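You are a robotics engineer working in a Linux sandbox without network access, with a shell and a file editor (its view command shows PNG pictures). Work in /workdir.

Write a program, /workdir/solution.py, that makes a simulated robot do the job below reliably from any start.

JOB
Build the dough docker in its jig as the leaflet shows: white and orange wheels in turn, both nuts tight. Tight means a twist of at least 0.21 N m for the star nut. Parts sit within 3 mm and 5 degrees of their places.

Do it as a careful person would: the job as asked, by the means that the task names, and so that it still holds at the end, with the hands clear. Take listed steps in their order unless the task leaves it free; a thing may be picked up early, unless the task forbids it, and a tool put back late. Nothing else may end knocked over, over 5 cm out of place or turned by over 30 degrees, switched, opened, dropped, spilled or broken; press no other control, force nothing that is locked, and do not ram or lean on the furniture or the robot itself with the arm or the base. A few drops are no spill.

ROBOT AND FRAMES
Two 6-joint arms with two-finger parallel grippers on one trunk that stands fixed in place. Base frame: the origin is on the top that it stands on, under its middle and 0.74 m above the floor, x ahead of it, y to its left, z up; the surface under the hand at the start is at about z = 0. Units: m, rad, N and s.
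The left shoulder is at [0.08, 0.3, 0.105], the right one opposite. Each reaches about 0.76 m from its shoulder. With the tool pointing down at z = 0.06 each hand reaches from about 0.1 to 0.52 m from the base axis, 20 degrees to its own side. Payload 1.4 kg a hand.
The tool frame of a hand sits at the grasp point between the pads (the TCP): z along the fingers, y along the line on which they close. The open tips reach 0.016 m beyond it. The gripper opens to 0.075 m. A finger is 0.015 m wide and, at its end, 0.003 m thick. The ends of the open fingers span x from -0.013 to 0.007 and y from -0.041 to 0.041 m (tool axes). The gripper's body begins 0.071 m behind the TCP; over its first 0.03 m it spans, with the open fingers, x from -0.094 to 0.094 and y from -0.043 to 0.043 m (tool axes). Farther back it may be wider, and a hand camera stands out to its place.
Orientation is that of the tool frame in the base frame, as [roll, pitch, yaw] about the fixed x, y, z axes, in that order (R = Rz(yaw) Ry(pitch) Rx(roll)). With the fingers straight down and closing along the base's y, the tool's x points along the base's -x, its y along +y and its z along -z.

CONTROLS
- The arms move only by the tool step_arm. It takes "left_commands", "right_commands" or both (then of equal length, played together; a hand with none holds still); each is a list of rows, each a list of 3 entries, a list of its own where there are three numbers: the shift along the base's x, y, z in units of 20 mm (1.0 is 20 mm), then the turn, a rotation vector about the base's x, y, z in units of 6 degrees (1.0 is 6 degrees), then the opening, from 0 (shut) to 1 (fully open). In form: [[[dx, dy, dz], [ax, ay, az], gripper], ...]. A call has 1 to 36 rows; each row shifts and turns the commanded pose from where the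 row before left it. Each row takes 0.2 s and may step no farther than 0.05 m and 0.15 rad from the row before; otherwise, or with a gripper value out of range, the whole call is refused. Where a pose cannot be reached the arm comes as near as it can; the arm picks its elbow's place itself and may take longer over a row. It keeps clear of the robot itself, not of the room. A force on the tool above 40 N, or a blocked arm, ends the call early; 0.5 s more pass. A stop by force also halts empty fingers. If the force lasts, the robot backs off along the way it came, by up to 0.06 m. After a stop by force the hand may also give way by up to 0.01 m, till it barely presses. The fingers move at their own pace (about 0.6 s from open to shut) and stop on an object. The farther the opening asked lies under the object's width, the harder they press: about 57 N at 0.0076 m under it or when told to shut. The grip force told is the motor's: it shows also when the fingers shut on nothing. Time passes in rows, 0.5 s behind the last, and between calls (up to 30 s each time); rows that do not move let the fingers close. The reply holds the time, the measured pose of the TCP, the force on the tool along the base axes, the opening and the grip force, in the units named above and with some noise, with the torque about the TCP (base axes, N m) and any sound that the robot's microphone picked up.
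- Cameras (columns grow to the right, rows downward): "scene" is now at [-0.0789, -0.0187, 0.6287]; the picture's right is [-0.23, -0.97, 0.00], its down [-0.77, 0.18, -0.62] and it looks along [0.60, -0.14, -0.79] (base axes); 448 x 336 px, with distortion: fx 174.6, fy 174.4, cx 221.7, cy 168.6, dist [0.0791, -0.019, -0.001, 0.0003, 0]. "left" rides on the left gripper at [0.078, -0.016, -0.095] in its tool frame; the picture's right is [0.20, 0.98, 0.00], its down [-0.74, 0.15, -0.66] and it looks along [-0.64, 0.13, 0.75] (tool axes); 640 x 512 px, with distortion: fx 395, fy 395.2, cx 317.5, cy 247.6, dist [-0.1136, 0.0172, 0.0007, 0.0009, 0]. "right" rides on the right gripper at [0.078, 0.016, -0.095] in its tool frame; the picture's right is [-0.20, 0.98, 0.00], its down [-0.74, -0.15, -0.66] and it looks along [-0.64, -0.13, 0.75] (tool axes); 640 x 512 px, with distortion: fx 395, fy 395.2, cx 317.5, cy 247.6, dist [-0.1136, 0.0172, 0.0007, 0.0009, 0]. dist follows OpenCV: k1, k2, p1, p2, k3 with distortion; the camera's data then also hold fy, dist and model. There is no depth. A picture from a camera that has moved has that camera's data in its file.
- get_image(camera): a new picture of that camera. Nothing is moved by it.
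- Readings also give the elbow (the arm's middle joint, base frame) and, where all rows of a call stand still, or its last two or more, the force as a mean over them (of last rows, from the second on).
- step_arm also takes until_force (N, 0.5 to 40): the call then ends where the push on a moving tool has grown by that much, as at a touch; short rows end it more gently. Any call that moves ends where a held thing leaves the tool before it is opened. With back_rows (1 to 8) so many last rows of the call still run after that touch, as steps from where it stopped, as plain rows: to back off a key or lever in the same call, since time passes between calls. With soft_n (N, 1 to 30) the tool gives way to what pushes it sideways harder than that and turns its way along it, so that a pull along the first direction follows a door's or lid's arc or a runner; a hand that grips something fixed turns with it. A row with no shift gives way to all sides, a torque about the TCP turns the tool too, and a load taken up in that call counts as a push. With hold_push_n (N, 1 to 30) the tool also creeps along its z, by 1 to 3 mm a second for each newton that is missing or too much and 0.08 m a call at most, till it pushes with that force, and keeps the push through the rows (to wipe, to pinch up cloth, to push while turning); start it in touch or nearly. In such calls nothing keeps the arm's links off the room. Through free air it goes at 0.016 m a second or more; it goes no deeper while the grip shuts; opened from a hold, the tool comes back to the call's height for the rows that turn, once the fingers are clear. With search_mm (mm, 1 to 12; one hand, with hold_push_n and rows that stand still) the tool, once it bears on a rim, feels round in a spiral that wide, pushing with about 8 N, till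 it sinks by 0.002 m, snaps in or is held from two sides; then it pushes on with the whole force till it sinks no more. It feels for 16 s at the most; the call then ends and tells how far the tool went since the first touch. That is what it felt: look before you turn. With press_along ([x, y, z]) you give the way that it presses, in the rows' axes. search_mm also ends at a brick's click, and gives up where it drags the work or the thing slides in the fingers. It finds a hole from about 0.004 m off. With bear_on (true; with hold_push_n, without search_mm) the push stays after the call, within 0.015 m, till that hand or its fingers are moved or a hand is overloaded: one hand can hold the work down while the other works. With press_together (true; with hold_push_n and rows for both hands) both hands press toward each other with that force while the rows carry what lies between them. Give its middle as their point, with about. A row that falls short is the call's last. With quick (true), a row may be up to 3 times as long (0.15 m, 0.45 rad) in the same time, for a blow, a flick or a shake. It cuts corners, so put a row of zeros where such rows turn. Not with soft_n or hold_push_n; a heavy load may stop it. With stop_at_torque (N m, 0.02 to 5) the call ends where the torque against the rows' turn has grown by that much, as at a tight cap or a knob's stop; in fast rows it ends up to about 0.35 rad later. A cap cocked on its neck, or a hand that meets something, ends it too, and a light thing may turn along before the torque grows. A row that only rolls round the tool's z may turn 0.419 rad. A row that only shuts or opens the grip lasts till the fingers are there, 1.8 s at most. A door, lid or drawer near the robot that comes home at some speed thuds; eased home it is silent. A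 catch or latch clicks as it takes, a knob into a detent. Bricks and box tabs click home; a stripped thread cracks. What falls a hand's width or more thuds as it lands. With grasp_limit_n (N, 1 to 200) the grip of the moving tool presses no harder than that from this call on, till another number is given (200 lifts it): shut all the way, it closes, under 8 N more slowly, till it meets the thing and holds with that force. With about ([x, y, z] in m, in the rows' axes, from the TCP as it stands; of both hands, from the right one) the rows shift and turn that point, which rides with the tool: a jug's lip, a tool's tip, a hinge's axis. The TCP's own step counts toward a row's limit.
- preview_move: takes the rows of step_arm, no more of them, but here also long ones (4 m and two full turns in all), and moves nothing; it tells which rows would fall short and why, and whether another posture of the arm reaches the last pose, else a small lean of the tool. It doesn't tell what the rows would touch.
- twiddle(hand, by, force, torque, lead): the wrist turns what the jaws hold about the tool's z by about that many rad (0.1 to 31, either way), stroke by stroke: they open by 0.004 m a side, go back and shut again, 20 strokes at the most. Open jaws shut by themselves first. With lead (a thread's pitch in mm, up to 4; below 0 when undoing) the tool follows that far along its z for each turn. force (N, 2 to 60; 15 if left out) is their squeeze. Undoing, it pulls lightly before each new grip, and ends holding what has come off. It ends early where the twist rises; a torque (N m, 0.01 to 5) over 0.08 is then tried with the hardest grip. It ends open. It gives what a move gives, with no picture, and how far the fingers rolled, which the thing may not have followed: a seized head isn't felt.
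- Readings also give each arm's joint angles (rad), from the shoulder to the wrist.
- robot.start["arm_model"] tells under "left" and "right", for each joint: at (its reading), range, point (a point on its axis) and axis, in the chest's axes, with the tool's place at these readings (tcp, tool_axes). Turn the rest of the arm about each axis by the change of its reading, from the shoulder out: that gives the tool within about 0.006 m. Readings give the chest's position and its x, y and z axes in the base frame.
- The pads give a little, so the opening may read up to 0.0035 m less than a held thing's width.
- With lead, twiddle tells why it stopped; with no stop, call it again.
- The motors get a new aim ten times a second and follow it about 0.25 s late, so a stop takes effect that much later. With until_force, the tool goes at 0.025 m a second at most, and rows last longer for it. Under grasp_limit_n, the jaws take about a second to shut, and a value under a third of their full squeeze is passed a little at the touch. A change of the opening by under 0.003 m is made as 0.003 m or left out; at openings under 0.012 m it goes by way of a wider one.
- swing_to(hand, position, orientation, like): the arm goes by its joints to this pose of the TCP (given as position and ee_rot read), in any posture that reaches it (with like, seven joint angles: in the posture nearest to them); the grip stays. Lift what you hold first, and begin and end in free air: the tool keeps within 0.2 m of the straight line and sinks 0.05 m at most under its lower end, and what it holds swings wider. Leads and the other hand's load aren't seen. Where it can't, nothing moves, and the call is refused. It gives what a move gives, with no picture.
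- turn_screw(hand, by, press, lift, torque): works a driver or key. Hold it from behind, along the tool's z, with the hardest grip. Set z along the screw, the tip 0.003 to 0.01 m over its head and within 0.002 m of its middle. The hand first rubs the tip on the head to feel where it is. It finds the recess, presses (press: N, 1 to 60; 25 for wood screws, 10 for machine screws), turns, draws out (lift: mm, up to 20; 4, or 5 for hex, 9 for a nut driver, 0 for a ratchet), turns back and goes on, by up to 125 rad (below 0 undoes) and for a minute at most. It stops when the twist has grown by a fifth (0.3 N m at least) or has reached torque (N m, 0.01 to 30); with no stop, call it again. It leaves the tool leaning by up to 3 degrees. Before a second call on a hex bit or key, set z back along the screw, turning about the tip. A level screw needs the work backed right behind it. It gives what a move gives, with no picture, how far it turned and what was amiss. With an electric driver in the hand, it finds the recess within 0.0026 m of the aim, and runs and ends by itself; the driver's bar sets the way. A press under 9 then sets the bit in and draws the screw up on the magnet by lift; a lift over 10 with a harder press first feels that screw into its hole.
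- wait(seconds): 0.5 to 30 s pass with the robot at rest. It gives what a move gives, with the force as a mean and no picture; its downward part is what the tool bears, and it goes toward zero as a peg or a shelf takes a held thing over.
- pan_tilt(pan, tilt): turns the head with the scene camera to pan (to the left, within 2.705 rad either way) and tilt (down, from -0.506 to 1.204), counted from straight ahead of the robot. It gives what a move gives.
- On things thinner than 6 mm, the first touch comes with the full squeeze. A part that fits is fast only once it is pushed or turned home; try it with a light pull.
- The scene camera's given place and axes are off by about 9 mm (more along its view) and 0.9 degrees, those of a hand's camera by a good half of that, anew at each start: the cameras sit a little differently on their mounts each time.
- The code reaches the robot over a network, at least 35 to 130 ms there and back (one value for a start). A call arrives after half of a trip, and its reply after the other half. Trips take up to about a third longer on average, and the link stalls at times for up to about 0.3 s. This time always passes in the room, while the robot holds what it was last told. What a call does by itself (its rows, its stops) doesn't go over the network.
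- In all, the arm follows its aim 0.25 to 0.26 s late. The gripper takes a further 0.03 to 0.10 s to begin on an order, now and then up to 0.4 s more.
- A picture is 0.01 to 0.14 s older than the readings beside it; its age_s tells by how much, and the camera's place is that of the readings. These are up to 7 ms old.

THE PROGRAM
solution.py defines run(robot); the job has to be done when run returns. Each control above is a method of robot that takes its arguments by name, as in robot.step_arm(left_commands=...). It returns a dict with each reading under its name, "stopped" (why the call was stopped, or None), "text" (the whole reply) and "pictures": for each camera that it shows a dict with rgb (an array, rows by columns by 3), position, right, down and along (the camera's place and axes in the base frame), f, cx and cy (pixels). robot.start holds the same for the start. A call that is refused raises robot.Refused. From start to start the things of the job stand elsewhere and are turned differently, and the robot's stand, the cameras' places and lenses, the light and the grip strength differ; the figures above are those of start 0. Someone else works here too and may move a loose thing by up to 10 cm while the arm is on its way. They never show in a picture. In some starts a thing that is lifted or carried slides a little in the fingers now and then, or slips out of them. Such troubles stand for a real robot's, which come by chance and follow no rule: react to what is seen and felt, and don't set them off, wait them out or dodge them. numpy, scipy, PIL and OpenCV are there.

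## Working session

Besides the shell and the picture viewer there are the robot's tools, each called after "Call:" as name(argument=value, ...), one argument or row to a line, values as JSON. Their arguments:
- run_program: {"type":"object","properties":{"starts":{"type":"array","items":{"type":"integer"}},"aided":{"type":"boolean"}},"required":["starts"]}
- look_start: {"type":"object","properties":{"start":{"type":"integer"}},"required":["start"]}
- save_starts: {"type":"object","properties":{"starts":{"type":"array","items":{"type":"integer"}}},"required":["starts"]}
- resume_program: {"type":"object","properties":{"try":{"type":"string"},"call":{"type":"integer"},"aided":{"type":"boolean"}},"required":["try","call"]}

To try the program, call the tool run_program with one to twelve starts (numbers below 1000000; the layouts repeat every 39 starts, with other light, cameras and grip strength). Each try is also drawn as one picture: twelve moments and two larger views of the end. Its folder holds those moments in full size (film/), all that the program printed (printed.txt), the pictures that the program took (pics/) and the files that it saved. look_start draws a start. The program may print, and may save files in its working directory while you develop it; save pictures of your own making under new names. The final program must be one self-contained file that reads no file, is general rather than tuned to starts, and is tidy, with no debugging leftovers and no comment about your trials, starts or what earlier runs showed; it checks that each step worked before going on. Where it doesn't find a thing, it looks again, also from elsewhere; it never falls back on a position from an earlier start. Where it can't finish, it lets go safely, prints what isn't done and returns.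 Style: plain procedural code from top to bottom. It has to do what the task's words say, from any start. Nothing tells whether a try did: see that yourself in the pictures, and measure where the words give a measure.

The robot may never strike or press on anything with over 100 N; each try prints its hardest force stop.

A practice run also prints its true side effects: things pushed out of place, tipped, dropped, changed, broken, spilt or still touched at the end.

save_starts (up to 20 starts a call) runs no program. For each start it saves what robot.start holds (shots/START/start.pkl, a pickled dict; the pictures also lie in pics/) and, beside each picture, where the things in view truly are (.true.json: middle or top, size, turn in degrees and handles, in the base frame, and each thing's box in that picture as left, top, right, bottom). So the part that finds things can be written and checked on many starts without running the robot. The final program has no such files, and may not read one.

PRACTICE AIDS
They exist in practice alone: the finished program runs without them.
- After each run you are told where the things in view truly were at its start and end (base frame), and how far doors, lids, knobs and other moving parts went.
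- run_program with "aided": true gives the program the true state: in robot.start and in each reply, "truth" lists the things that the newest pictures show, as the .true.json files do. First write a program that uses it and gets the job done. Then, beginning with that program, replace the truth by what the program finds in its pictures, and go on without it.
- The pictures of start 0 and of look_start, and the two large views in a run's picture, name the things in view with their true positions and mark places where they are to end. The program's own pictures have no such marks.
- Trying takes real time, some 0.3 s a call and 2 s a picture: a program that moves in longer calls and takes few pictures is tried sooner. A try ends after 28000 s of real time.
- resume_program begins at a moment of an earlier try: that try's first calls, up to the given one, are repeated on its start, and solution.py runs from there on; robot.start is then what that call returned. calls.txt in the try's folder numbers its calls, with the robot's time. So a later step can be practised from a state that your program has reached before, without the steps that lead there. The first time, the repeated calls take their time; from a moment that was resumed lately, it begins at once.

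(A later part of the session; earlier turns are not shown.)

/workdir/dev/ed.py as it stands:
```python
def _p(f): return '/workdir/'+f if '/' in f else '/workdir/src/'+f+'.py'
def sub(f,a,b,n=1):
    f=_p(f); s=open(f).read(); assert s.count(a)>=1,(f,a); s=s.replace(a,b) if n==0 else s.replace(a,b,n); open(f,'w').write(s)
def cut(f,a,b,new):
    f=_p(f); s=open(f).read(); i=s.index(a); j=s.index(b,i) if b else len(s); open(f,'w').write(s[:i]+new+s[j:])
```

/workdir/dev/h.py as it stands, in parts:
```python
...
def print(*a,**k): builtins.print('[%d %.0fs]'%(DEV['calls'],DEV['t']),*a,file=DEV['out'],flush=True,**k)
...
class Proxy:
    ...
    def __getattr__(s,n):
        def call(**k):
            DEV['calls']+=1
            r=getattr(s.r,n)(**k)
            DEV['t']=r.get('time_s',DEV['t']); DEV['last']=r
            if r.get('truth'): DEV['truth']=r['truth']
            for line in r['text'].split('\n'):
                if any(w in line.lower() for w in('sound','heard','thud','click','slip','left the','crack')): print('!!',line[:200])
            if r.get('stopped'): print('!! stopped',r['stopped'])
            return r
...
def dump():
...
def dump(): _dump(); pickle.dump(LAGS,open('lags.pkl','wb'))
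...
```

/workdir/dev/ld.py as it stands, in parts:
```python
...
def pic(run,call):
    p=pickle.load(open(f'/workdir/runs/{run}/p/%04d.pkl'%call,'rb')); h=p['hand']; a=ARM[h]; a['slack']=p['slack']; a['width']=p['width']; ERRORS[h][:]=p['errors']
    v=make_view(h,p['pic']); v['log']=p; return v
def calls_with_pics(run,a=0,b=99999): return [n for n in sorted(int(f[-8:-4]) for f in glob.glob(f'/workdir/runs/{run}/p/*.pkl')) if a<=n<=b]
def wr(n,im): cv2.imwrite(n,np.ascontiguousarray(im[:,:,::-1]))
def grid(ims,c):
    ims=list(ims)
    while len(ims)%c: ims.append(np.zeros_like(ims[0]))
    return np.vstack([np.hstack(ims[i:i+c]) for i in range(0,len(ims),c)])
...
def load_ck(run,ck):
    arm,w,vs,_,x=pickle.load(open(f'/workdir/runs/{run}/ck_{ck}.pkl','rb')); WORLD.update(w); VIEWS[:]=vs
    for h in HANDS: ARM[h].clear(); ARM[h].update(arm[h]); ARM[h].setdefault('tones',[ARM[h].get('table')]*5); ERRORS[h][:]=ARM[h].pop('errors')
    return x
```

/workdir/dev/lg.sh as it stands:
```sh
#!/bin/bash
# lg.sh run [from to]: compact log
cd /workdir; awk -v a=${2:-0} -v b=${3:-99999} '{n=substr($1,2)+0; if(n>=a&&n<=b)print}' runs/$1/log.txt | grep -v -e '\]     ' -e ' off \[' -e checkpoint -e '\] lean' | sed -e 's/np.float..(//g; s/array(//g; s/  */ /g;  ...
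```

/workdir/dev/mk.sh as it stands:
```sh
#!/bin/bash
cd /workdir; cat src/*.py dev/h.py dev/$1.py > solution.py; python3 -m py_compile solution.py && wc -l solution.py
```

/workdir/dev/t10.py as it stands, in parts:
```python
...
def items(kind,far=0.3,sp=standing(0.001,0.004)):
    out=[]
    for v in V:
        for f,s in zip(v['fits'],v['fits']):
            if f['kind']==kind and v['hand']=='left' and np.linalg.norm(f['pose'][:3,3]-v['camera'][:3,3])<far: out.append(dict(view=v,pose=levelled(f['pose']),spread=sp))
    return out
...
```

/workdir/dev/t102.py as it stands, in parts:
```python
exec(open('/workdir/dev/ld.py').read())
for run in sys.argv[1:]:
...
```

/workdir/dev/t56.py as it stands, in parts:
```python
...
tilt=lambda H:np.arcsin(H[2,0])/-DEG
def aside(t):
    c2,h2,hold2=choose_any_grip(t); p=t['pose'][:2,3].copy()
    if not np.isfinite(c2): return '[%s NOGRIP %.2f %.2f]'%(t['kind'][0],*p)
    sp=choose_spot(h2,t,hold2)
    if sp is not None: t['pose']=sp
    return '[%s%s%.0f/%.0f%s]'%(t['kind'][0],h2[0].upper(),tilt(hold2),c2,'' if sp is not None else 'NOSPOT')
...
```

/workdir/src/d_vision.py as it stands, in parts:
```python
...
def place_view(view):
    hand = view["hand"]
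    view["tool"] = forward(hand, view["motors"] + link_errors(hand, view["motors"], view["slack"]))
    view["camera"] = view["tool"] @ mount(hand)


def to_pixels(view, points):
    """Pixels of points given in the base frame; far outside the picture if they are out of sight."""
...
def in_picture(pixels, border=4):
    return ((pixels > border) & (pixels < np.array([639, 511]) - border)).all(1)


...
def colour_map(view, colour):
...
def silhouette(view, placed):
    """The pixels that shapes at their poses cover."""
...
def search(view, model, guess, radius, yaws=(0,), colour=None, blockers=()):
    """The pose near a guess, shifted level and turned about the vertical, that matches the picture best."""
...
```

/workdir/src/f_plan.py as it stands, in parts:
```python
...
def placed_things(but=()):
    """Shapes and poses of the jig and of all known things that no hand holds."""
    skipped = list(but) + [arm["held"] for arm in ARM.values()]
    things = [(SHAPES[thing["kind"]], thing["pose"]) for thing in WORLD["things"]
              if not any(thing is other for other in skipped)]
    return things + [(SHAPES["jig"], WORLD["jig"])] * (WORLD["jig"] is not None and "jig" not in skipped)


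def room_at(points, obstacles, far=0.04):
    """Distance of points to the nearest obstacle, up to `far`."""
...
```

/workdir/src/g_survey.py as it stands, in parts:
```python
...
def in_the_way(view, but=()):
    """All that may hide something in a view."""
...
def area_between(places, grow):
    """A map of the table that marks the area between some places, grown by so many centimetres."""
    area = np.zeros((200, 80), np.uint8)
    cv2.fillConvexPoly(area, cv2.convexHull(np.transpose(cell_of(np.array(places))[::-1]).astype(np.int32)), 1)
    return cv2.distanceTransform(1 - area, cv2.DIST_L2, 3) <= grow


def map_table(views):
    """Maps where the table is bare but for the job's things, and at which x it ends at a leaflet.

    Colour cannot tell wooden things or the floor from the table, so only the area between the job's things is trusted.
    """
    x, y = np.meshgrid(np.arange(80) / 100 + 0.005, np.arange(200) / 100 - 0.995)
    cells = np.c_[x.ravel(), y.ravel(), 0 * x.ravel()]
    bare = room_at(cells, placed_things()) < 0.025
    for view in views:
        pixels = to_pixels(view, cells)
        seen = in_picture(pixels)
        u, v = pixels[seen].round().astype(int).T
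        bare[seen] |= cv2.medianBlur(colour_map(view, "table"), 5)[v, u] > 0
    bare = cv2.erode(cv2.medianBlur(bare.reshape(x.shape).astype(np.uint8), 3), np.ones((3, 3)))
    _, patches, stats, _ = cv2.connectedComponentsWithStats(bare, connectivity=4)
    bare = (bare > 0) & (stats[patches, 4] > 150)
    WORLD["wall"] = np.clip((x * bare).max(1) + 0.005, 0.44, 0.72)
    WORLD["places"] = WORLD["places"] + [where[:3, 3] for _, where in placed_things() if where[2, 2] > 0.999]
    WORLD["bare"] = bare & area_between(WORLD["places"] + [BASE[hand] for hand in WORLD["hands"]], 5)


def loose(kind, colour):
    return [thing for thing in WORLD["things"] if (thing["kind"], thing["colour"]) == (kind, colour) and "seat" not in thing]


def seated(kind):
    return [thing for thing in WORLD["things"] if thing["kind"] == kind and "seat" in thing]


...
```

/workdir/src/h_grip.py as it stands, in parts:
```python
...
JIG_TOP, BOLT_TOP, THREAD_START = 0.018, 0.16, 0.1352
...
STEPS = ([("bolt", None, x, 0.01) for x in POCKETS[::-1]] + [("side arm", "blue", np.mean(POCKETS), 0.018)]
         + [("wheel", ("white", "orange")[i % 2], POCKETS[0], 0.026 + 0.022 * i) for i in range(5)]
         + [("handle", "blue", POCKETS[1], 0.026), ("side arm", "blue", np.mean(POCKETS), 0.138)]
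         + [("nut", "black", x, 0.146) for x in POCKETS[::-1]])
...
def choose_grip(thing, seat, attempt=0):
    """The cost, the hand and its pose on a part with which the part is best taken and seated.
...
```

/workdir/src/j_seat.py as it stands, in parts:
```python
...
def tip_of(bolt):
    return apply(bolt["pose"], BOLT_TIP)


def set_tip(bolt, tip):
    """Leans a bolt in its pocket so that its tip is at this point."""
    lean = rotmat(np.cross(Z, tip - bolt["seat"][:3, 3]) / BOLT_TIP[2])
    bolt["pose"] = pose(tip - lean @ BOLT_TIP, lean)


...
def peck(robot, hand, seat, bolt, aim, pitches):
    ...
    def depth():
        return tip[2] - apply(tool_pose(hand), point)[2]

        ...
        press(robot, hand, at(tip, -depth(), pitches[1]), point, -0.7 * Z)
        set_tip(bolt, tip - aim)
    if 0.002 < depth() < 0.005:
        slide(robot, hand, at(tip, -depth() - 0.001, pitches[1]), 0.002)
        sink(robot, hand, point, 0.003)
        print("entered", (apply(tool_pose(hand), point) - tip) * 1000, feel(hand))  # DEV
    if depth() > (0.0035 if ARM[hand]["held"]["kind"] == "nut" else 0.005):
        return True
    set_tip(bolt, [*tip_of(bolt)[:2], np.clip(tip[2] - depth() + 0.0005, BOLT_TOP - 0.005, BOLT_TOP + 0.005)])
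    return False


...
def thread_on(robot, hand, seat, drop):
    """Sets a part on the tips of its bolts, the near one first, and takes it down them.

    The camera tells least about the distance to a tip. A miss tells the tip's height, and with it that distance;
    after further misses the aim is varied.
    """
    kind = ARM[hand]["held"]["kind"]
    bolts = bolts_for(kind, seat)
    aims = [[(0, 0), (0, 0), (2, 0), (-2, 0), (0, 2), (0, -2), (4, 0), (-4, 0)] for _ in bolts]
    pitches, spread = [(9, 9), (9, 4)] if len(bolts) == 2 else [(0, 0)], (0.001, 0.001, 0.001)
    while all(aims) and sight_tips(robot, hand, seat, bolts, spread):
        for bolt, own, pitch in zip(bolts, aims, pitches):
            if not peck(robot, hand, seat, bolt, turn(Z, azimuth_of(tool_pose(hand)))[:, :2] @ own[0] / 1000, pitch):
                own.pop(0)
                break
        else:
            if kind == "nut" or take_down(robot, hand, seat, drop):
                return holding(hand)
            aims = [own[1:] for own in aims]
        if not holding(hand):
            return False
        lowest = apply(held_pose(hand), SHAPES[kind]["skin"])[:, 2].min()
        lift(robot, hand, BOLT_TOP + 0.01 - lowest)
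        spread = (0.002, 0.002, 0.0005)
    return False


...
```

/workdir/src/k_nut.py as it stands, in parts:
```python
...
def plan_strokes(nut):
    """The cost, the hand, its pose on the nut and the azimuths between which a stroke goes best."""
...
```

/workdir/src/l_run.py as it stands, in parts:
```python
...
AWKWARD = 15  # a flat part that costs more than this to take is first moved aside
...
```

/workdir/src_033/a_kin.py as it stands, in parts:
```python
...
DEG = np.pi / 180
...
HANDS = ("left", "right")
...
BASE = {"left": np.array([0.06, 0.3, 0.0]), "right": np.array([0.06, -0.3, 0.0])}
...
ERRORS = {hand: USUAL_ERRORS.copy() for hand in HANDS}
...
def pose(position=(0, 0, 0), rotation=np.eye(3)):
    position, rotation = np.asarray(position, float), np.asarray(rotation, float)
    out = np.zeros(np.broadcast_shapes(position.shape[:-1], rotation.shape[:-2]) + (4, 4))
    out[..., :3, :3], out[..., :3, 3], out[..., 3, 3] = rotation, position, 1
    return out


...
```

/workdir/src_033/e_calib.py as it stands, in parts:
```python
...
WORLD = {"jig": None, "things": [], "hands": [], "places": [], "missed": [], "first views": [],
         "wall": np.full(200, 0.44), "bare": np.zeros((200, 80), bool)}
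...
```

```bash
cd /workdir && cat > dev/t103.py <<'E'
exec(open('/workdir/dev/ld.py').read())
import re
out={}
x, y = np.meshgrid(np.arange(80) / 100 + 0.005, np.arange(200) / 100 - 0.995); cells = np.c_[x.ravel(), y.ravel(), 0 * x.ravel()]
for run in sys.argv[1:]:
    cks=sorted(int(f.split('_')[-1][:-4]) for f in glob.glob(f'runs/{run}/ck_*.pkl')); L=open(f'runs/{run}/log.txt').read()
    spans=[(0,int(re.search(r'\[(\d+) \d+s\] jig',L).group(1)))]+list(zip([int(k) for k in re.findall(r'\[(\d+) \d+s\] look around',L)],[int(k) for k in re.findall(r'\[(\d+) \d+s\]   found',L)]))[:1]
    T={}
    for a,b in spans:
        load_ck(run,[c for c in cks if c>=b][0]); E={h:ERRORS[h].copy() for h in HANDS}; V=[v for v in (pic(run,c) for c in calls_with_pics(run,a,b)) if v['width']<.02]
        for h in HANDS: ERRORS[h][:]=E[h]
        votes=np.zeros((3,len(cells)))
        for v in V:
            place_view(v)
            for t in v['log']['truth'] or []:
                if 'leaflet' in t['name']: T[t['name']]=t
            px=to_pixels(v,cells); seen=in_picture(px); u,w=px[seen].round().astype(int).T
            free=cv2.dilate(silhouette(v,in_the_way(v)),np.ones((9,9)))[w,u]==0
            votes[0,seen]+=free; votes[1,seen]+=free*(cv2.medianBlur(colour_map(v,'table'),5)[w,u]>0); votes[2,seen]+=free*(cv2.medianBlur(colour_map(v,'white'),5)[w,u]>0)
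        out[run,a]=dict(votes=votes.reshape(3,200,80),near=(room_at(cells, placed_things()) < 0.025).reshape(200,80),T=dict(T),jig=WORLD['jig'].copy(),things=[(t['kind'],t['pose'][:2,3]) for t in WORLD['things']])
pickle.dump(out,open('dev/walls_%s.pkl'%sys.argv[1][:3],'wb'))
E
(python3 dev/t103.py $(ls runs | grep ^034) &  python3 dev/t103.py $(ls runs | grep ^029); wait) 2>&1 | tail -3
cat > dev/t104.py <<'E'
exec(open('/workdir/dev/ld.py').read())
O=pickle.load(open('dev/walls_034.pkl','rb')); ims=[]
for k,o in list(O.items()):
    n,t,w=o['votes']; j=int(o['jig'][1,3]*100+100); im=np.dstack([w/(n+1e-9),t/(n+1e-9),0.5*(n==0)+.5*o['near']])[j-50:j+50]*255
    im=cv2.resize(im.astype(np.uint8),None,fx=3,fy=3,interpolation=cv2.INTER_NEAREST); cv2.putText(im,'%s %d'%(k[0][9:],k[1]),(3,14),0,.5,(255,255,255)); ims.append(im)
wr('m.png',grid(ims,7))
E
python3 dev/t104.py
```

```text
(no output)
```

View /workdir/m.png

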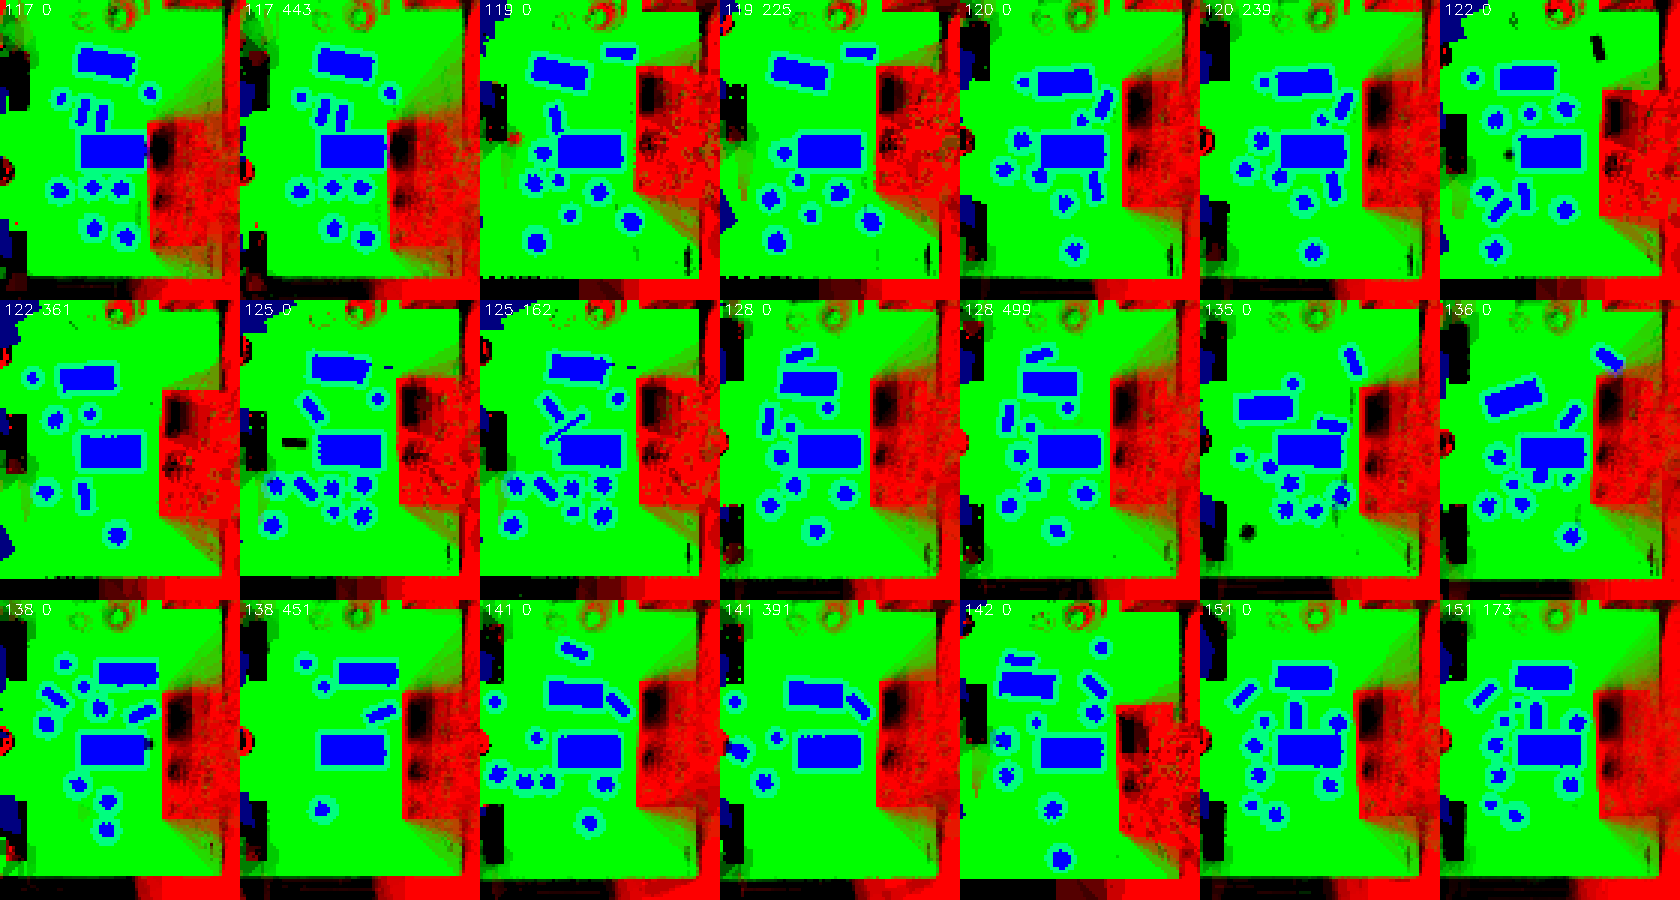

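```bash
cd /workdir && python3 - <<'E'
exec(open('/workdir/dev/ed.py').read())
cut('g_survey','    bare = room_at(cells, placed_things()) < 0.025','    WORLD["places"] = WORLD["places"] +','''    shown, wooden = np.zeros((2, len(cells)))
    for view in views:
        pixels = to_pixels(view, cells)
        seen = in_picture(pixels)
        u, v = pixels[seen].round().astype(int).T
        free = cv2.dilate(silhouette(view, in_the_way(view)), np.ones((9, 9)))[v, u] == 0
        shown[seen] += free
        wooden[seen] += free * cv2.medianBlur(colour_map(view, "table"), 5)[v, u]
    bare = ((wooden > 0.3 * shown) | (room_at(cells, placed_things()) < 0.02)).reshape(x.shape)
    bare = cv2.erode(cv2.medianBlur(bare.astype(np.uint8), 3), np.ones((3, 3))) > 0
    blocked = cv2.morphologyEx(np.uint8(~bare), cv2.MORPH_OPEN, np.ones((9, 9))) > 0
    WORLD["wall"] = np.where(blocked & (x > 0.44), x - 0.005, 0.72).min(1).clip(max=0.72)
''')
E
cat > dev/t104.py <<'E'
exec(open('/workdir/dev/ld.py').read())
O={**pickle.load(open('dev/walls_034.pkl','rb')),**pickle.load(open('dev/walls_029.pkl','rb'))}; ims=[]
x, y = np.meshgrid(np.arange(80) / 100 + 0.005, np.arange(200) / 100 - 0.995)
for k,o in list(O.items()):
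    shown,wooden,w=o['votes']; j=int(o['jig'][1,3]*100+100); T=o['T'].get('dough docker leaflet')
    bare=(wooden>.3*shown)|o['near']; bare = cv2.erode(cv2.medianBlur(bare.astype(np.uint8), 3), np.ones((3, 3))) > 0
    blocked = cv2.morphologyEx(np.uint8(~bare), cv2.MORPH_OPEN, np.ones((9, 9))) > 0
    wall=np.where(blocked & (x > 0.44), x - 0.005, 0.72).min(1).clip(max=0.72)
    if T:
        ys=T['centre'][1]+np.arange(-.2,.201,.01); e=wall[(ys*100+100).astype(int)]-(T['centre'][0]-.09+(ys-T['centre'][1])*-np.tan((T['yaw']+90)*DEG))
        print(k,'wall-truth cm min %.1f med %.1f max %.1f'%(e.min()*100,np.median(e)*100,e.max()*100),'ends',(e[[0,1,-2,-1]]*100).round(),'things beyond',[(n,p.round(2)) for n,p in o['things'] if p[0]+.025>wall[int(p[1]*100+100)]])
E
python3 dev/t104.py | cut -c1-170
```

```text
('034_start117', 0) wall-truth cm min -1.1 med -0.8 max -0.5 ends [-0. -0. -1. -1.] things beyond []
('034_start117', 443) wall-truth cm min -1.9 med -1.0 max -0.5 ends [-0. -0. -1. -1.] things beyond []
('034_start119', 0) wall-truth cm min -1.7 med -1.7 max -1.7 ends [-2. -2. -2. -2.] things beyond []
('034_start119', 225) wall-truth cm min -1.7 med -1.7 max -1.7 ends [-2. -2. -2. -2.] things beyond []
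('034_start120', 0) wall-truth cm min -1.7 med -1.4 max -1.1 ends [-1. -1. -2. -2.] things beyond []
('034_start120', 239) wall-truth cm min -1.7 med -1.4 max -1.1 ends [-1. -1. -2. -2.] things beyond []
('034_start122', 0) wall-truth cm min -2.6 med -1.9 max -1.5 ends [-2. -2. -2. -2.] things beyond []
('034_start122', 361) wall-truth cm min -2.5 med -1.9 max -1.5 ends [-2. -2. -2. -2.] things beyond []
('034_start125', 0) wall-truth cm min -2.6 med -2.2 max -1.6 ends [-2. -2. -2. -2.] things beyond []
('034_start125', 162) wall-truth cm min -2.6 med -2.2 max -1.6 ends [-2. -2. -2. -2.] things beyond []
('034_start128', 0) wall-truth cm min -2.7 med -2.7 max -2.7 ends [-3. -3. -3. -3.] things beyond []
('034_start128', 499) wall-truth cm min -2.7 med -2.7 max -2.7 ends [-3. -3. -3. -3.] things beyond []
('034_start135', 0) wall-truth cm min -2.4 med -2.4 max -2.4 ends [-2. -2. -2. -2.] things beyond []
('034_start136', 0) wall-truth cm min -1.9 med -1.2 max -0.7 ends [-1. -1. -1. -1.] things beyond []
('034_start138', 0) wall-truth cm min -1.5 med -1.5 max -1.5 ends [-2. -2. -2. -2.] things beyond []
('034_start138', 451) wall-truth cm min -1.5 med -1.5 max -1.5 ends [-2. -2. -2. -2.] things beyond []
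('034_start141', 0) wall-truth cm min -3.4 med -3.1 max -2.4 ends [-3. -3. -3. -3.] things beyond []
('034_start141', 391) wall-truth cm min -3.4 med -2.7 max -2.4 ends [-3. -3. -3. -3.] things beyond []
('034_start142', 0) wall-truth cm min -2.3 med -1.8 max -1.4 ends [-2. -2. -2. -2.] things beyond []
('034_start151', 0) wall-truth cm min -2.9 med -2.3 max -1.8 ends [-2. -2. -2. -2.] things beyond []
('034_start151', 173) wall-truth cm min -2.9 med -2.3 max -1.8 ends [-2. -2. -2. -2.] things beyond []
('029_start57', 0) wall-truth cm min -2.4 med -2.4 max -2.4 ends [-2. -2. -2. -2.] things beyond []
('029_start57', 224) wall-truth cm min -2.4 med -2.4 max -2.4 ends [-2. -2. -2. -2.] things beyond []
('029_start60', 0) wall-truth cm min -1.5 med -1.5 max -1.5 ends [-2. -2. -2. -2.] things beyond []
('029_start60', 281) wall-truth cm min -1.5 med -1.5 max -1.5 ends [-2. -2. -2. -2.] things beyond []
('029_start63', 0) wall-truth cm min -3.2 med -2.6 max -2.2 ends [-3. -3. -3. -3.] things beyond []
('029_start63', 248) wall-truth cm min -3.3 med -2.7 max -2.4 ends [-3. -3. -3. -3.] things beyond []
('029_start69', 0) wall-truth cm min -2.6 med -2.2 max -1.6 ends [-2. -2. -2. -2.] things beyond []
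('029_start69', 221) wall-truth cm min -2.7 med -2.2 max -1.7 ends [-2. -2. -2. -2.] things beyond []
('029_start70', 0) wall-truth cm min -1.2 med -1.2 max -1.2 ends [-1. -1. -1. -1.] things beyond []
('029_start70', 575) wall-truth cm min -1.2 med -1.2 max -1.2 ends [-1. -1. -1. -1.] things beyond []
('029_start71', 0) wall-truth cm min -1.5 med -1.1 max -0.5 ends [-1. -1. -1. -1.] things beyond []
('029_start72', 0) wall-truth cm min -2.1 med -1.6 max -1.0 ends [-1. -1. -2. -2.] things beyond []
('029_start72', 594) wall-truth cm min -2.2 med -1.7 max -1.1 ends [-1. -1. -2. -2.] things beyond []
('029_start73', 0) wall-truth cm min -2.7 med -2.0 max -1.3 ends [-1. -1. -2. -2.] things beyond []
('029_start73', 330) wall-truth cm min -2.7 med -2.0 max -1.3 ends [-1. -1. -2. -2.] things beyond []
('029_start75', 0) wall-truth cm min -2.7 med -2.2 max -1.7 ends [-2. -2. -2. -2.] things beyond []
('029_start78', 0) wall-truth cm min -2.1 med -1.7 max -0.5 ends [-0. -0. -1. -1.] things beyond []
('029_start78', 441) wall-truth cm min -2.0 med -1.1 max -0.6 ends [-1. -1. -1. -1.] things beyond []
('029_start88', 0) wall-truth cm min -0.4 med -0.4 max -0.4 ends [-0. -0. -0. -0.] things beyond []
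('029_start96', 0) wall-truth cm min -2.4 med -2.4 max -2.4 ends [-2. -2. -2. -2.] things beyond []
('029_start96', 473) wall-truth cm min -2.4 med -2.4 max -2.4 ends [-2. -2. -2. -2.] things beyond []
```

```bash
cd /workdir && python3 - <<'E'
exec(open('/workdir/dev/ed.py').read())
sub('j_seat','''    set_tip(bolt, [*tip_of(bolt)[:2], np.clip(tip[2] - depth() + 0.0005, BOLT_TOP - 0.005, BOLT_TOP + 0.005)])
''','''    if depth() < 0.002:
        set_tip(bolt, [*tip_of(bolt)[:2], np.clip(tip[2] - depth() + 0.0005, BOLT_TOP - 0.004, BOLT_TOP + 0.004)])
''')
sub('j_seat','A miss tells the tip\'s height','A clean miss tells the tip\'s height')
sub('dev/h.py',"'left the','crack')","'left the','crack','leant','lean ','struck','rammed')")
E
for r in 122 117 135 142 125; do echo == $r; dev/lg.sh 034_start$r | grep -E '\] (stroke|firm|strokes|nut )' | awk '{if($2=="stroke")printf "%s ",$3; else if($2=="firm")printf "F%s ",$4; else if($2=="nut")printf "| "; else printf "\n%s: ",$0}'; echo; done | cut -c1-420
cat > dev/t105.py <<'E'
exec(open('/workdir/dev/t56.py').read().split("if __name__")[0])
O={**pickle.load(open('dev/walls_034.pkl','rb')),**pickle.load(open('dev/walls_029.pkl','rb'))}
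x, y = np.meshgrid(np.arange(80) / 100 + 0.005, np.arange(200) / 100 - 0.995)
for run in sys.argv[1:]:
    load_ck(run,min(int(f.split('_')[-1][:-4]) for f in glob.glob(f'runs/{run}/ck_*.pkl'))); o=O[run,0]; shown,wooden,_=o['votes']
    bare=(wooden>.3*shown)|o['near']; bare = cv2.erode(cv2.medianBlur(bare.astype(np.uint8), 3), np.ones((3, 3))) > 0
    blocked = cv2.morphologyEx(np.uint8(~bare), cv2.MORPH_OPEN, np.ones((9, 9))) > 0
    WORLD['wall']=np.where(blocked & (x > 0.44), x - 0.005, 0.72).min(1).clip(max=0.72); WORLD['bare']=bare&area_between(WORLD['places']+[BASE[h] for h in WORLD['hands']],5); out=[]
    for kind,col,xx,z in STEPS:
        seat=WORLD['jig']@pose([xx,0,z]); c=loose(kind,col)
        cost,h,hold,t=min([(*choose_grip(t,seat),t) for t in c[:2]],key=lambda o:o[0]); pre=''
        if cost>2*AWKWARD and 'slot' not in t: pre=aside(t); cost,h,hold=choose_grip(t,seat)
        out.append(pre+('%s%s%.0f/%.0f'%(kind[0],h[0].upper(),tilt(hold),cost) if np.isfinite(cost) else '%s!!!'%kind[0]))
        t['pose']=seat; t['seat']=seat
    for nut in seated('nut'):
        c,h,hold,a,b=plan_strokes(nut); out.append('T%s%.0f/%.0f/%.0f'%(h[0].upper(),tilt(hold),(a-b)/DEG,c))
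    print(run[9:],'%.2f'%WORLD['jig'][1,3],' '.join(out),flush=True)
E
(timeout 540 python3 dev/t105.py $(ls runs | grep ^034) > t56a.txt 2>&1 & timeout 540 python3 dev/t105.py $(ls runs | grep ^029) > t56b.txt 2>&1; wait); cat t56a.txt t56b.txt | cut -c1-170
```

```text
== 122

[700] strokes 3.89 left 59.99 29.99: 0.03 0.03 0.03 0.03 0.09 0.03 0.05 0.01 0.05 0.06 0.03 0.07 0.04 0.02 -0.00 0.02 0.06 0.01 0.08 0.17 | F0.32 F0.33 F0.39 
[854] strokes 6.36 left 70.0 29.99: 0.05 -0.01 0.05 0.04 0.07 0.04 0.01 0.04 0.04 0.05 0.04 0.00 0.04 0.02 0.05 0.04 0.05 0.02 0.01 0.12 | F0.12 F0.14 F0.07 F0.14 F0.10 F0.11 F0.12 F0.07 F0.14 F0.14 F0.14 F0.14 F0.17 F0.12 F0.20 F0.17 F0.17 F0.15 | F0.17 F0.18 F0.20 F0.20 F0.21 F0.24 F0.20 F0.18 F0.21 F0.24 F0.24 F0.24 F0.21 F0.26 F0.21 F0.21 F0.28 | F0.28 F0.26 F0.27 F0.29 F0.30 F0.31 F0.32 F0.29 F0.30 F0.33 F0.31 F
[1031] strokes 3.89 left 59.99 29.99: | F0.47 
== 117

[896] strokes 3.57 right 100.0 29.99: 0.01 -0.01 0.07 0.04 0.00 0.02 0.02 0.01 0.03 -0.01 0.01 0.03 -0.01 0.03 0.03 -0.01 0.05 -0.03 0.29 | F0.29 F0.38 
[1044] strokes 2.07 right 100.0 29.99: 0.03 0.01 -0.01 0.02 0.03 0.04 0.00 0.02 0.02 0.02 -0.04 0.03 0.02 0.01 -0.03 0.04 0.05 0.00 0.04 0.07 0.20 | F0.24 F0.19 F0.26 F0.23 F0.26 F0.22 F0.28 F0.21 F0.29 F0.29 F0.58 
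[1179] strokes 3.57 right 100.0 29.99: | F0.50 
== 135

[635] strokes 7.70 left 20.0 29.99: 0.01 0.04 0.01 0.01 0.01 0.04 -0.01 0.01 0.02 -0.01 -0.01 0.04 0.01 0.04 0.01 0.01 0.04 0.05 0.04 0.17 | F0.28 F0.34 F0.39 
[790] strokes 3.69 left 10.0 29.99: 0.01 0.03 0.05 -0.00 0.01 -0.00 0.02 0.03 -0.00 -0.01 0.02 0.04 0.04 0.02 0.03 0.03 -0.00 -0.04 0.01 0.16 | F0.18 F0.18 F0.15 F0.17 F0.18 F0.21 F0.17 F0.19 F0.25 F0.23 F0.23 F0.24 F0.21 F0.25 F0.22 F0.23 F0.25 F0.27 F0.21 F0.25 | F0.26 F0.25 F0.28 F0.29 F0.43 
[938] strokes 7.70 left 20.0 29.99: | F0.50 
== 142

[477] strokes 2.09 left 80.0 29.99: 0.07 0.05 0.02 0.04 0.02 0.04 0.05 0.04 0.00 0.04 0.04 0.02 0.01 0.04 0.04 0.07 0.07 0.04 0.04 0.10 0.10 0.10 0.10 0.11 0.11 0.08 0.12 | F0.32 F0.39 
[664] strokes 2.26 left 90.0 29.99: 0.04 0.03 0.05 0.02 0.05 0.05 0.04 0.02 0.04 0.05 0.07 0.03 0.03 0.03 0.04 0.04 0.07 0.07 0.01 0.07 0.24 | F0.25 F0.22 F0.26 F0.21 F0.24 F0.25 F0.25 F0.28 F0.27 F0.28 F0.31 F0.28 F0.22 F0.28 F0.32 F0.29 F0.33 F0.36 F0.63 
[806] strokes 2.09 left 80.0 29.99: | F0.51 
== 125

[675] strokes 2.73 left 70.0 29.99: 0.01 0.06 -0.01 0.05 0.03 0.01 0.00 0.02 0.05 0.01 0.01 0.00 0.00 0.03 0.03 0.00 -0.01 0.00 0.00 0.17 | F0.27 F0.42 
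[829] strokes 3.70 left 70.0 29.99: 0.01 0.01 0.01 0.01 0.01 0.04 0.04 0.04 0.01 0.01 0.03 0.04 0.01 0.04 0.01 0.06 0.04 0.01 0.03 0.22 | F0.21 F0.21 F0.23 F0.23 F0.22 F0.24 F0.23 F0.24 F0.22 F0.22 F0.28 F0.24 F0.24 F0.28 F0.24 F0.30 F0.28 F0.27 F0.30 | F0.30 F0.30 F0.29 F0.34 F0.49 
[976] strokes 2.73 left 70.0 29.99: | F0.52 
117 -0.07 bR16/1 bR16/1 sR30/7 wR28/3 wR28/1 wR28/1 wL28/1 wR28/1 hR30/1 sR24/1 nR22/1 nR22/1 TR30/120/2 TR30/120/3
119 0.44 bL16/1 bL16/1 sL30/6 wL28/3 wL28/1 wL28/1 wL28/1 wL34/1 hL30/1 sL18/2 nL22/1 nL22/1 TL30/120/2 TL30/120/3
120 0.04 bR20/1 bR16/1 sL18/12 wL28/3 wL28/1 wL28/1 wL22/1 wL28/1 hR50/2 [sR-8/1]sL24/1 nL22/1 nL22/1 TL30/90/5 TL30/120/4
122 0.33 bL16/1 bL16/1 sL36/6 wL28/3 wL22/1 wL22/1 wL22/1 wL22/1 hL30/1 sL12/3 nL22/1 nL22/1 TL30/120/4 TL30/90/5
125 0.33 bL16/1 bL16/1 sL24/6 wL28/3 wL22/1 wL22/1 wL22/0 wL22/1 hL30/1 sL24/0 nL22/1 nL28/2 TL30/120/3 TL30/120/4
128 0.03 bR16/1 bR16/1 sL36/6 wL28/3 wL22/1 wL22/1 wL22/1 wL22/0 hL50/2 sR30/1 nL22/1 nR22/1 TL30/120/2 TL30/120/3
135 0.03 bR20/1 bR16/1 sR30/13 wL28/3 wL28/1 wL28/1 wL28/1 wL28/1 hR45/2 sR24/13 nL22/1 nR22/1 TL30/120/3 TL30/90/5
136 0.03 bR20/1 bR20/1 sL24/13 wL28/3 wL22/1 wL22/1 wL22/1 wL22/1 hR50/2 [sR20/5]sR36/1 nL22/1 nL28/2 TL30/120/2 TL30/90/5
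138 0.03 bR20/1 bR20/1 sL30/6 wL28/3 wL28/1 wL28/1 wR28/1 wL22/1 hR45/3 sL30/1 nR28/1 nR22/1 TL30/90/5 TL30/90/5
141 0.03 bR16/1 bR16/1 sR30/15 wL28/3 wL22/1 wL22/1 wR28/1 wL22/0 hR45/2 sR30/1 nL22/1 nR22/2 TL30/120/5 TL30/120/1
142 0.43 bL16/1 bL20/2 sL24/7 wL28/3 wL28/2 wL28/1 wL22/1 wL22/1 hL30/1 sL18/1 nL22/1 nL22/1 TL30/120/2 TL30/120/2
151 0.03 bR16/1 bR16/1 sR30/7 wL28/3 wL28/1 wL28/1 wL22/1 wL28/1 hR45/3 sL24/1 nL22/1 nR28/1 TL30/120/3 TL30/90/5
57 0.03 bR20/1 bR16/1 sR24/13 wL28/3 wL28/1 wL28/1 [wL0/2]wL22/1 wL28/1 hR45/2 sR24/13 nL22/1 nR22/1 TL30/120/3 TL30/90/5
60 0.03 bR16/1 bR16/1 sL30/6 wL28/3 wL28/1 wL28/1 wR28/1 wL22/1 hR45/3 sL30/1 nR28/1 nR22/1 TL30/90/5 TL30/90/5
63 0.03 bR16/1 bR16/1 sR30/15 wL28/3 wL22/1 wL22/1 wR28/1 wL22/0 hR45/2 sR30/2 nL22/1 nR22/2 TL30/90/5 TL30/120/1
69 0.03 bR16/1 bR16/1 sL36/6 wL28/3 wL22/1 wL22/1 wL22/0 wL22/0 hR45/2 sR30/2 nL22/1 nR22/1 TL30/120/2 TL30/120/1
70 0.03 bR20/2 bR20/1 sR36/6 wL28/3 wL22/1 wL22/1 wL22/0 wL22/0 hR50/2 sR36/2 nL22/1 nL22/1 TL30/120/4 TL30/120/2
71 0.33 bL20/1 bL20/1 sL36/6 wL28/3 wL22/1 wL28/1 wL22/1 wL22/1 hL30/1 sL18/1 nL22/1 nL34/2 TL30/90/5 TL30/90/5
72 0.43 bL16/1 bL16/1 sL24/7 wL28/3 wL28/1 wL28/1 wL22/1 wL22/1 hL30/1 sL18/5 nL22/1 nL22/1 TL30/120/3 TL30/120/3
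73 0.03 bR16/1 bR16/1 sL24/7 wL28/3 wL28/1 wL28/1 wL22/1 wR28/1 hR45/3 sR30/1 nL22/1 nR28/1 TL30/120/3 TL30/90/5
75 0.33 bL16/1 bL16/1 sL36/6 wL22/3 wL22/1 wL22/1 wL22/0 wL22/0 hL30/1 sL24/0 nL22/1 nL22/1 TL30/120/2 TL30/120/2
78 -0.07 bR16/1 bR16/1 sR30/7 wR28/3 wR28/1 wR28/1 wL28/1 wR28/1 hR30/1 sR24/1 nR22/1 nR22/1 TR30/120/2 TR30/120/3
88 -0.07 bR16/1 bR20/1 sR36/6 wR28/3 wR28/1 wR28/1 wR28/1 wL28/1 hR35/2 sR24/1 nR22/1 nR22/1 TR30/90/5 TR30/90/5
96 0.03 bR20/1 bR16/1 sR24/11 wL28/3 wL28/1 wL28/1 [wL0/2]wL22/1 wL28/1 hR45/2 sR24/13 nL22/1 nR22/1 TL30/120/3 TL30/90/5
```

```bash
cd /workdir; for r in 117 119 120 122 125 135 136 141 142; do echo -n "$r "; dev/lg.sh 034_start$r | grep -E '\] (stroke|firm|strokes)' | awk '{if($2=="strokes"){if(n)printf "%s (%d,%d) || ", substr(s,length(s)-34), k, f; s="";k=0;f=0;n++} else if($2=="firm"){s=s" "$4;f++} else {s=s" s"$3;k++}} END{print s}'; done; python3 - <<'E'
import pickle,glob
for r in (122,117):
    fs=sorted(glob.glob(f'/workdir/runs/034_start{r}/p/*.pkl'))
    print(r,[(t['name'],t['centre'],t['tilt'],t.get('foot_top_z')) for t in pickle.load(open(fs[-1],'rb'))['truth'] if t['name'] in('star nut','side arm')])
print([k for t in pickle.load(open(fs[-1],'rb'))['truth'] if t['name']=='star nut' for k in t])
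E
cat runs/034_start122/printed.txt | tail -5 | cut -c1-300
```

```text
117 s-0.01 s0.05 s-0.03 s0.29 0.29 0.38 (19,2) ||  0.26 0.22 0.28 0.21 0.29 0.29 0.58 (21,11) ||  0.50
119  s-0.00 s0.04 s0.10 s0.12 0.33 0.43 (21,2) ||  0.27 0.24 0.27 0.31 0.24 0.26 0.50 (21,21) ||  0.49
120  s0.07 s-0.01 s0.04 s0.35 0.33 0.40 (20,2) ||  0.24 0.29 0.28 0.31 0.31 0.32 0.64 (20,25) ||  0.54
122 06 s0.01 s0.08 s0.17 0.32 0.33 0.39 (20,3) ||  0.31 0.32 0.29 0.30 0.33 0.31 0.48 (20,47) ||  0.47
125  s-0.01 s0.00 s0.00 s0.17 0.27 0.42 (20,2) ||  0.27 0.30 0.30 0.30 0.29 0.34 0.49 (20,24) ||  0.52
135 04 s0.05 s0.04 s0.17 0.28 0.34 0.39 (20,3) ||  0.21 0.25 0.26 0.25 0.28 0.29 0.43 (20,25) ||  0.50
136 05 s0.03 s0.05 s0.19 0.27 0.34 0.45 (20,3) ||  0.29 0.23 0.15 0.23 0.26 0.29 0.49 (20,25) ||  0.50
141 1 s0.10 s0.07 s0.10 s0.17 0.35 0.43 (24,2) ||  0.24 0.28 0.29 0.29 0.30 0.32 0.78 (21,11) ||  0.55
142 0 s0.11 s0.11 s0.08 s0.12 0.32 0.39 (27,2) ||  0.22 0.28 0.32 0.29 0.33 0.36 0.63 (21,19) ||  0.51
122 [('side arm', [0.343, 0.329, 0.141], 1, [0.137, 0.146]), ('side arm', [0.342, 0.33, 0.022], 0, [0.018, 0.026]), ('star nut', [0.314, 0.33, 0.153], 1, [0.145, 0.161]), ('star nut', [0.37, 0.33, 0.154], 1, [0.145, 0.162])]
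117 [('side arm', [0.342, -0.07, 0.141], 1, [0.137, 0.146]), ('side arm', [0.342, -0.07, 0.022], 0, [0.018, 0.026]), ('star nut', [0.314, -0.07, 0.153], 1, [0.145, 0.161]), ('star nut', [0.37, -0.07, 0.154], 1, [0.145, 0.162])]
['name', 'centre', 'size', 'yaw', 'tilt', 'foot_top_z', 'name', 'centre', 'size', 'yaw', 'tilt', 'foot_top_z']
left 0
calls 1052 sim 2189 real 3386 cpu 166 MB 1030
```

```bash
cd /workdir && wc -l src/*.py && cat dev/mk.sh && cat src/k_nut.py
```

```text
   134 src/a_kin.py
   122 src/b_shapes.py
   208 src/c_motion.py
   259 src/d_vision.py
    83 src/e_calib.py
   165 src/f_plan.py
   247 src/g_survey.py
   113 src/g_tray.py
   220 src/h_grip.py
   209 src/i_take.py
   265 src/j_seat.py
    75 src/k_nut.py
   144 src/l_run.py
  2244 total
#!/bin/bash
cd /workdir; cat src/*.py dev/h.py dev/$1.py > solution.py; python3 -m py_compile solution.py && wc -l solution.py


# ---------------------------------------------------------------- tightening the nuts
# The wrist cannot point straight down at this height, so the tilted hand swings round the bolt.

PITCH = 0.00125
TIGHT = 0.37  # N m over the wrist's own friction


def plan_strokes(nut):
    """The cost, the hand, its pose on the nut and the azimuths between which a stroke goes best."""
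    step, options = 10 * DEG, []
    for hand in WORLD["hands"]:
        for tilt, steps, dislike in ((30, 12, 0), (34, 12, 3), (30, 9, 4), (34, 9, 6)):
            hold = holds_of([0], [tilt], GRIPS["nut"]["spots"])[0][0]
            tools = pose(nut["seat"][:3, 3], turn(Z, np.arange(36) * step)) @ hold
            margin, room = columns(hand, tools, np.array([[0, NUT_CATCHES, 0.035]]), opening(nut), [nut])
            cost = strain(margin.min(1), np.minimum(room.min(1) + 0.005, 0.008))
            cost = np.max([np.roll(cost, i) for i in range(steps + 1)], axis=0) + dislike
            options.append((cost.min(), hand, hold, cost.argmin() * step, (cost.argmin() - steps) * step))
    return min(options, key=lambda option: option[0])


def swing(robot, hand, hold, start, end, centre, sink=0.0):
    """Swings the hand round the vertical through a point. It gives the twist that is then felt, clockwise."""
    share = np.linspace(0, 1, int(abs(end - start) / 0.14) + 2)[1:]
    poses = pose(centre - np.outer(share, sink * Z), turn(Z, start + share * (end - start)))
    follow(robot, hand, backward(hand, poses @ hold))
    return ARM[hand]["reply"][hand + "_moment"][2]


def tighten(robot, nut, height):
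    """Runs a nut down from this height over its seat with a grip that slips, then twists it tight with a firm one."""
    cost, hand, hold, first, last = plan_strokes(nut)
    centre = nut["seat"][:3, 3] + height * Z
    print("strokes", cost, hand, first / DEG, last / DEG, np.arcsin(hold[2, 0]) / -DEG)  # DEV
    if not np.isfinite(cost):
        return False
    set_grip(robot, hand, 0.044)
    start = pose(centre, turn(Z, first)) @ hold
    if not travel(robot, hand, backward(hand, raised(start, 0.035 - height))) or not slide(robot, hand, start):
        return False
    stops = np.linspace(first, last, 5)
    friction = np.mean([swing(robot, hand, hold, a, b, centre) for a, b in zip(stops, stops[1:])])
    azimuth, flat, stiff, tight = last, heading(nut["pose"]) + 30 * DEG, height == 0, False
    for _ in range(60):
        if stiff:
            nut["pose"][:3, 3] = centre
            fit = fit_near(look(robot, hand), "nut", "black", nut["pose"], 0.005, np.arange(0, 60, 10) * DEG,
                           standing(0.002, 0.02), [])
            print("nut", fit and (fit["score"], mm(nut["seat"], fit["pose"])))  # DEV
            flat = heading(fit["pose"]) + 30 * DEG if fit else flat
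        aligned = first - (first - flat + 1e-6) % (60 * DEG)
        reset_command(robot, hand)
        swing(robot, hand, hold, azimuth, aligned, centre)
        if set_grip(robot, hand, 0, 200 if stiff else 14) < 0.02:
            break
        if stiff:
            for azimuth in np.arange(aligned, last, -4 * DEG)[1:]:
                twist = swing(robot, hand, hold, azimuth + 4 * DEG, azimuth, centre) - friction
                print("  firm %.0f %.2f" % (azimuth / DEG, twist), ARM[hand]["width"])  # DEV
                tight = twist > TIGHT
                if tight:
                    break
        else:
            azimuth, twist = last, swing(robot, hand, hold, aligned, last, centre, 0.0015) - friction
            print("stroke %.2f" % twist, "%.2f" % friction, ARM[hand]["width"], ARM[hand]["reply"][hand + "_finger_force"])  # DEV
        set_grip(robot, hand, 0.044)
        if tight:
            break
        centre[2] = max(centre[2] - PITCH * (aligned - azimuth) / (2 * np.pi), nut["seat"][2, 3])
        flat, stiff = azimuth, twist > 0.12
    set_grip(robot, hand, 0.044)
    lift(robot, hand, 0.035)
    return tight and inspect(robot, hand, 6, nut, nut["seat"])
```

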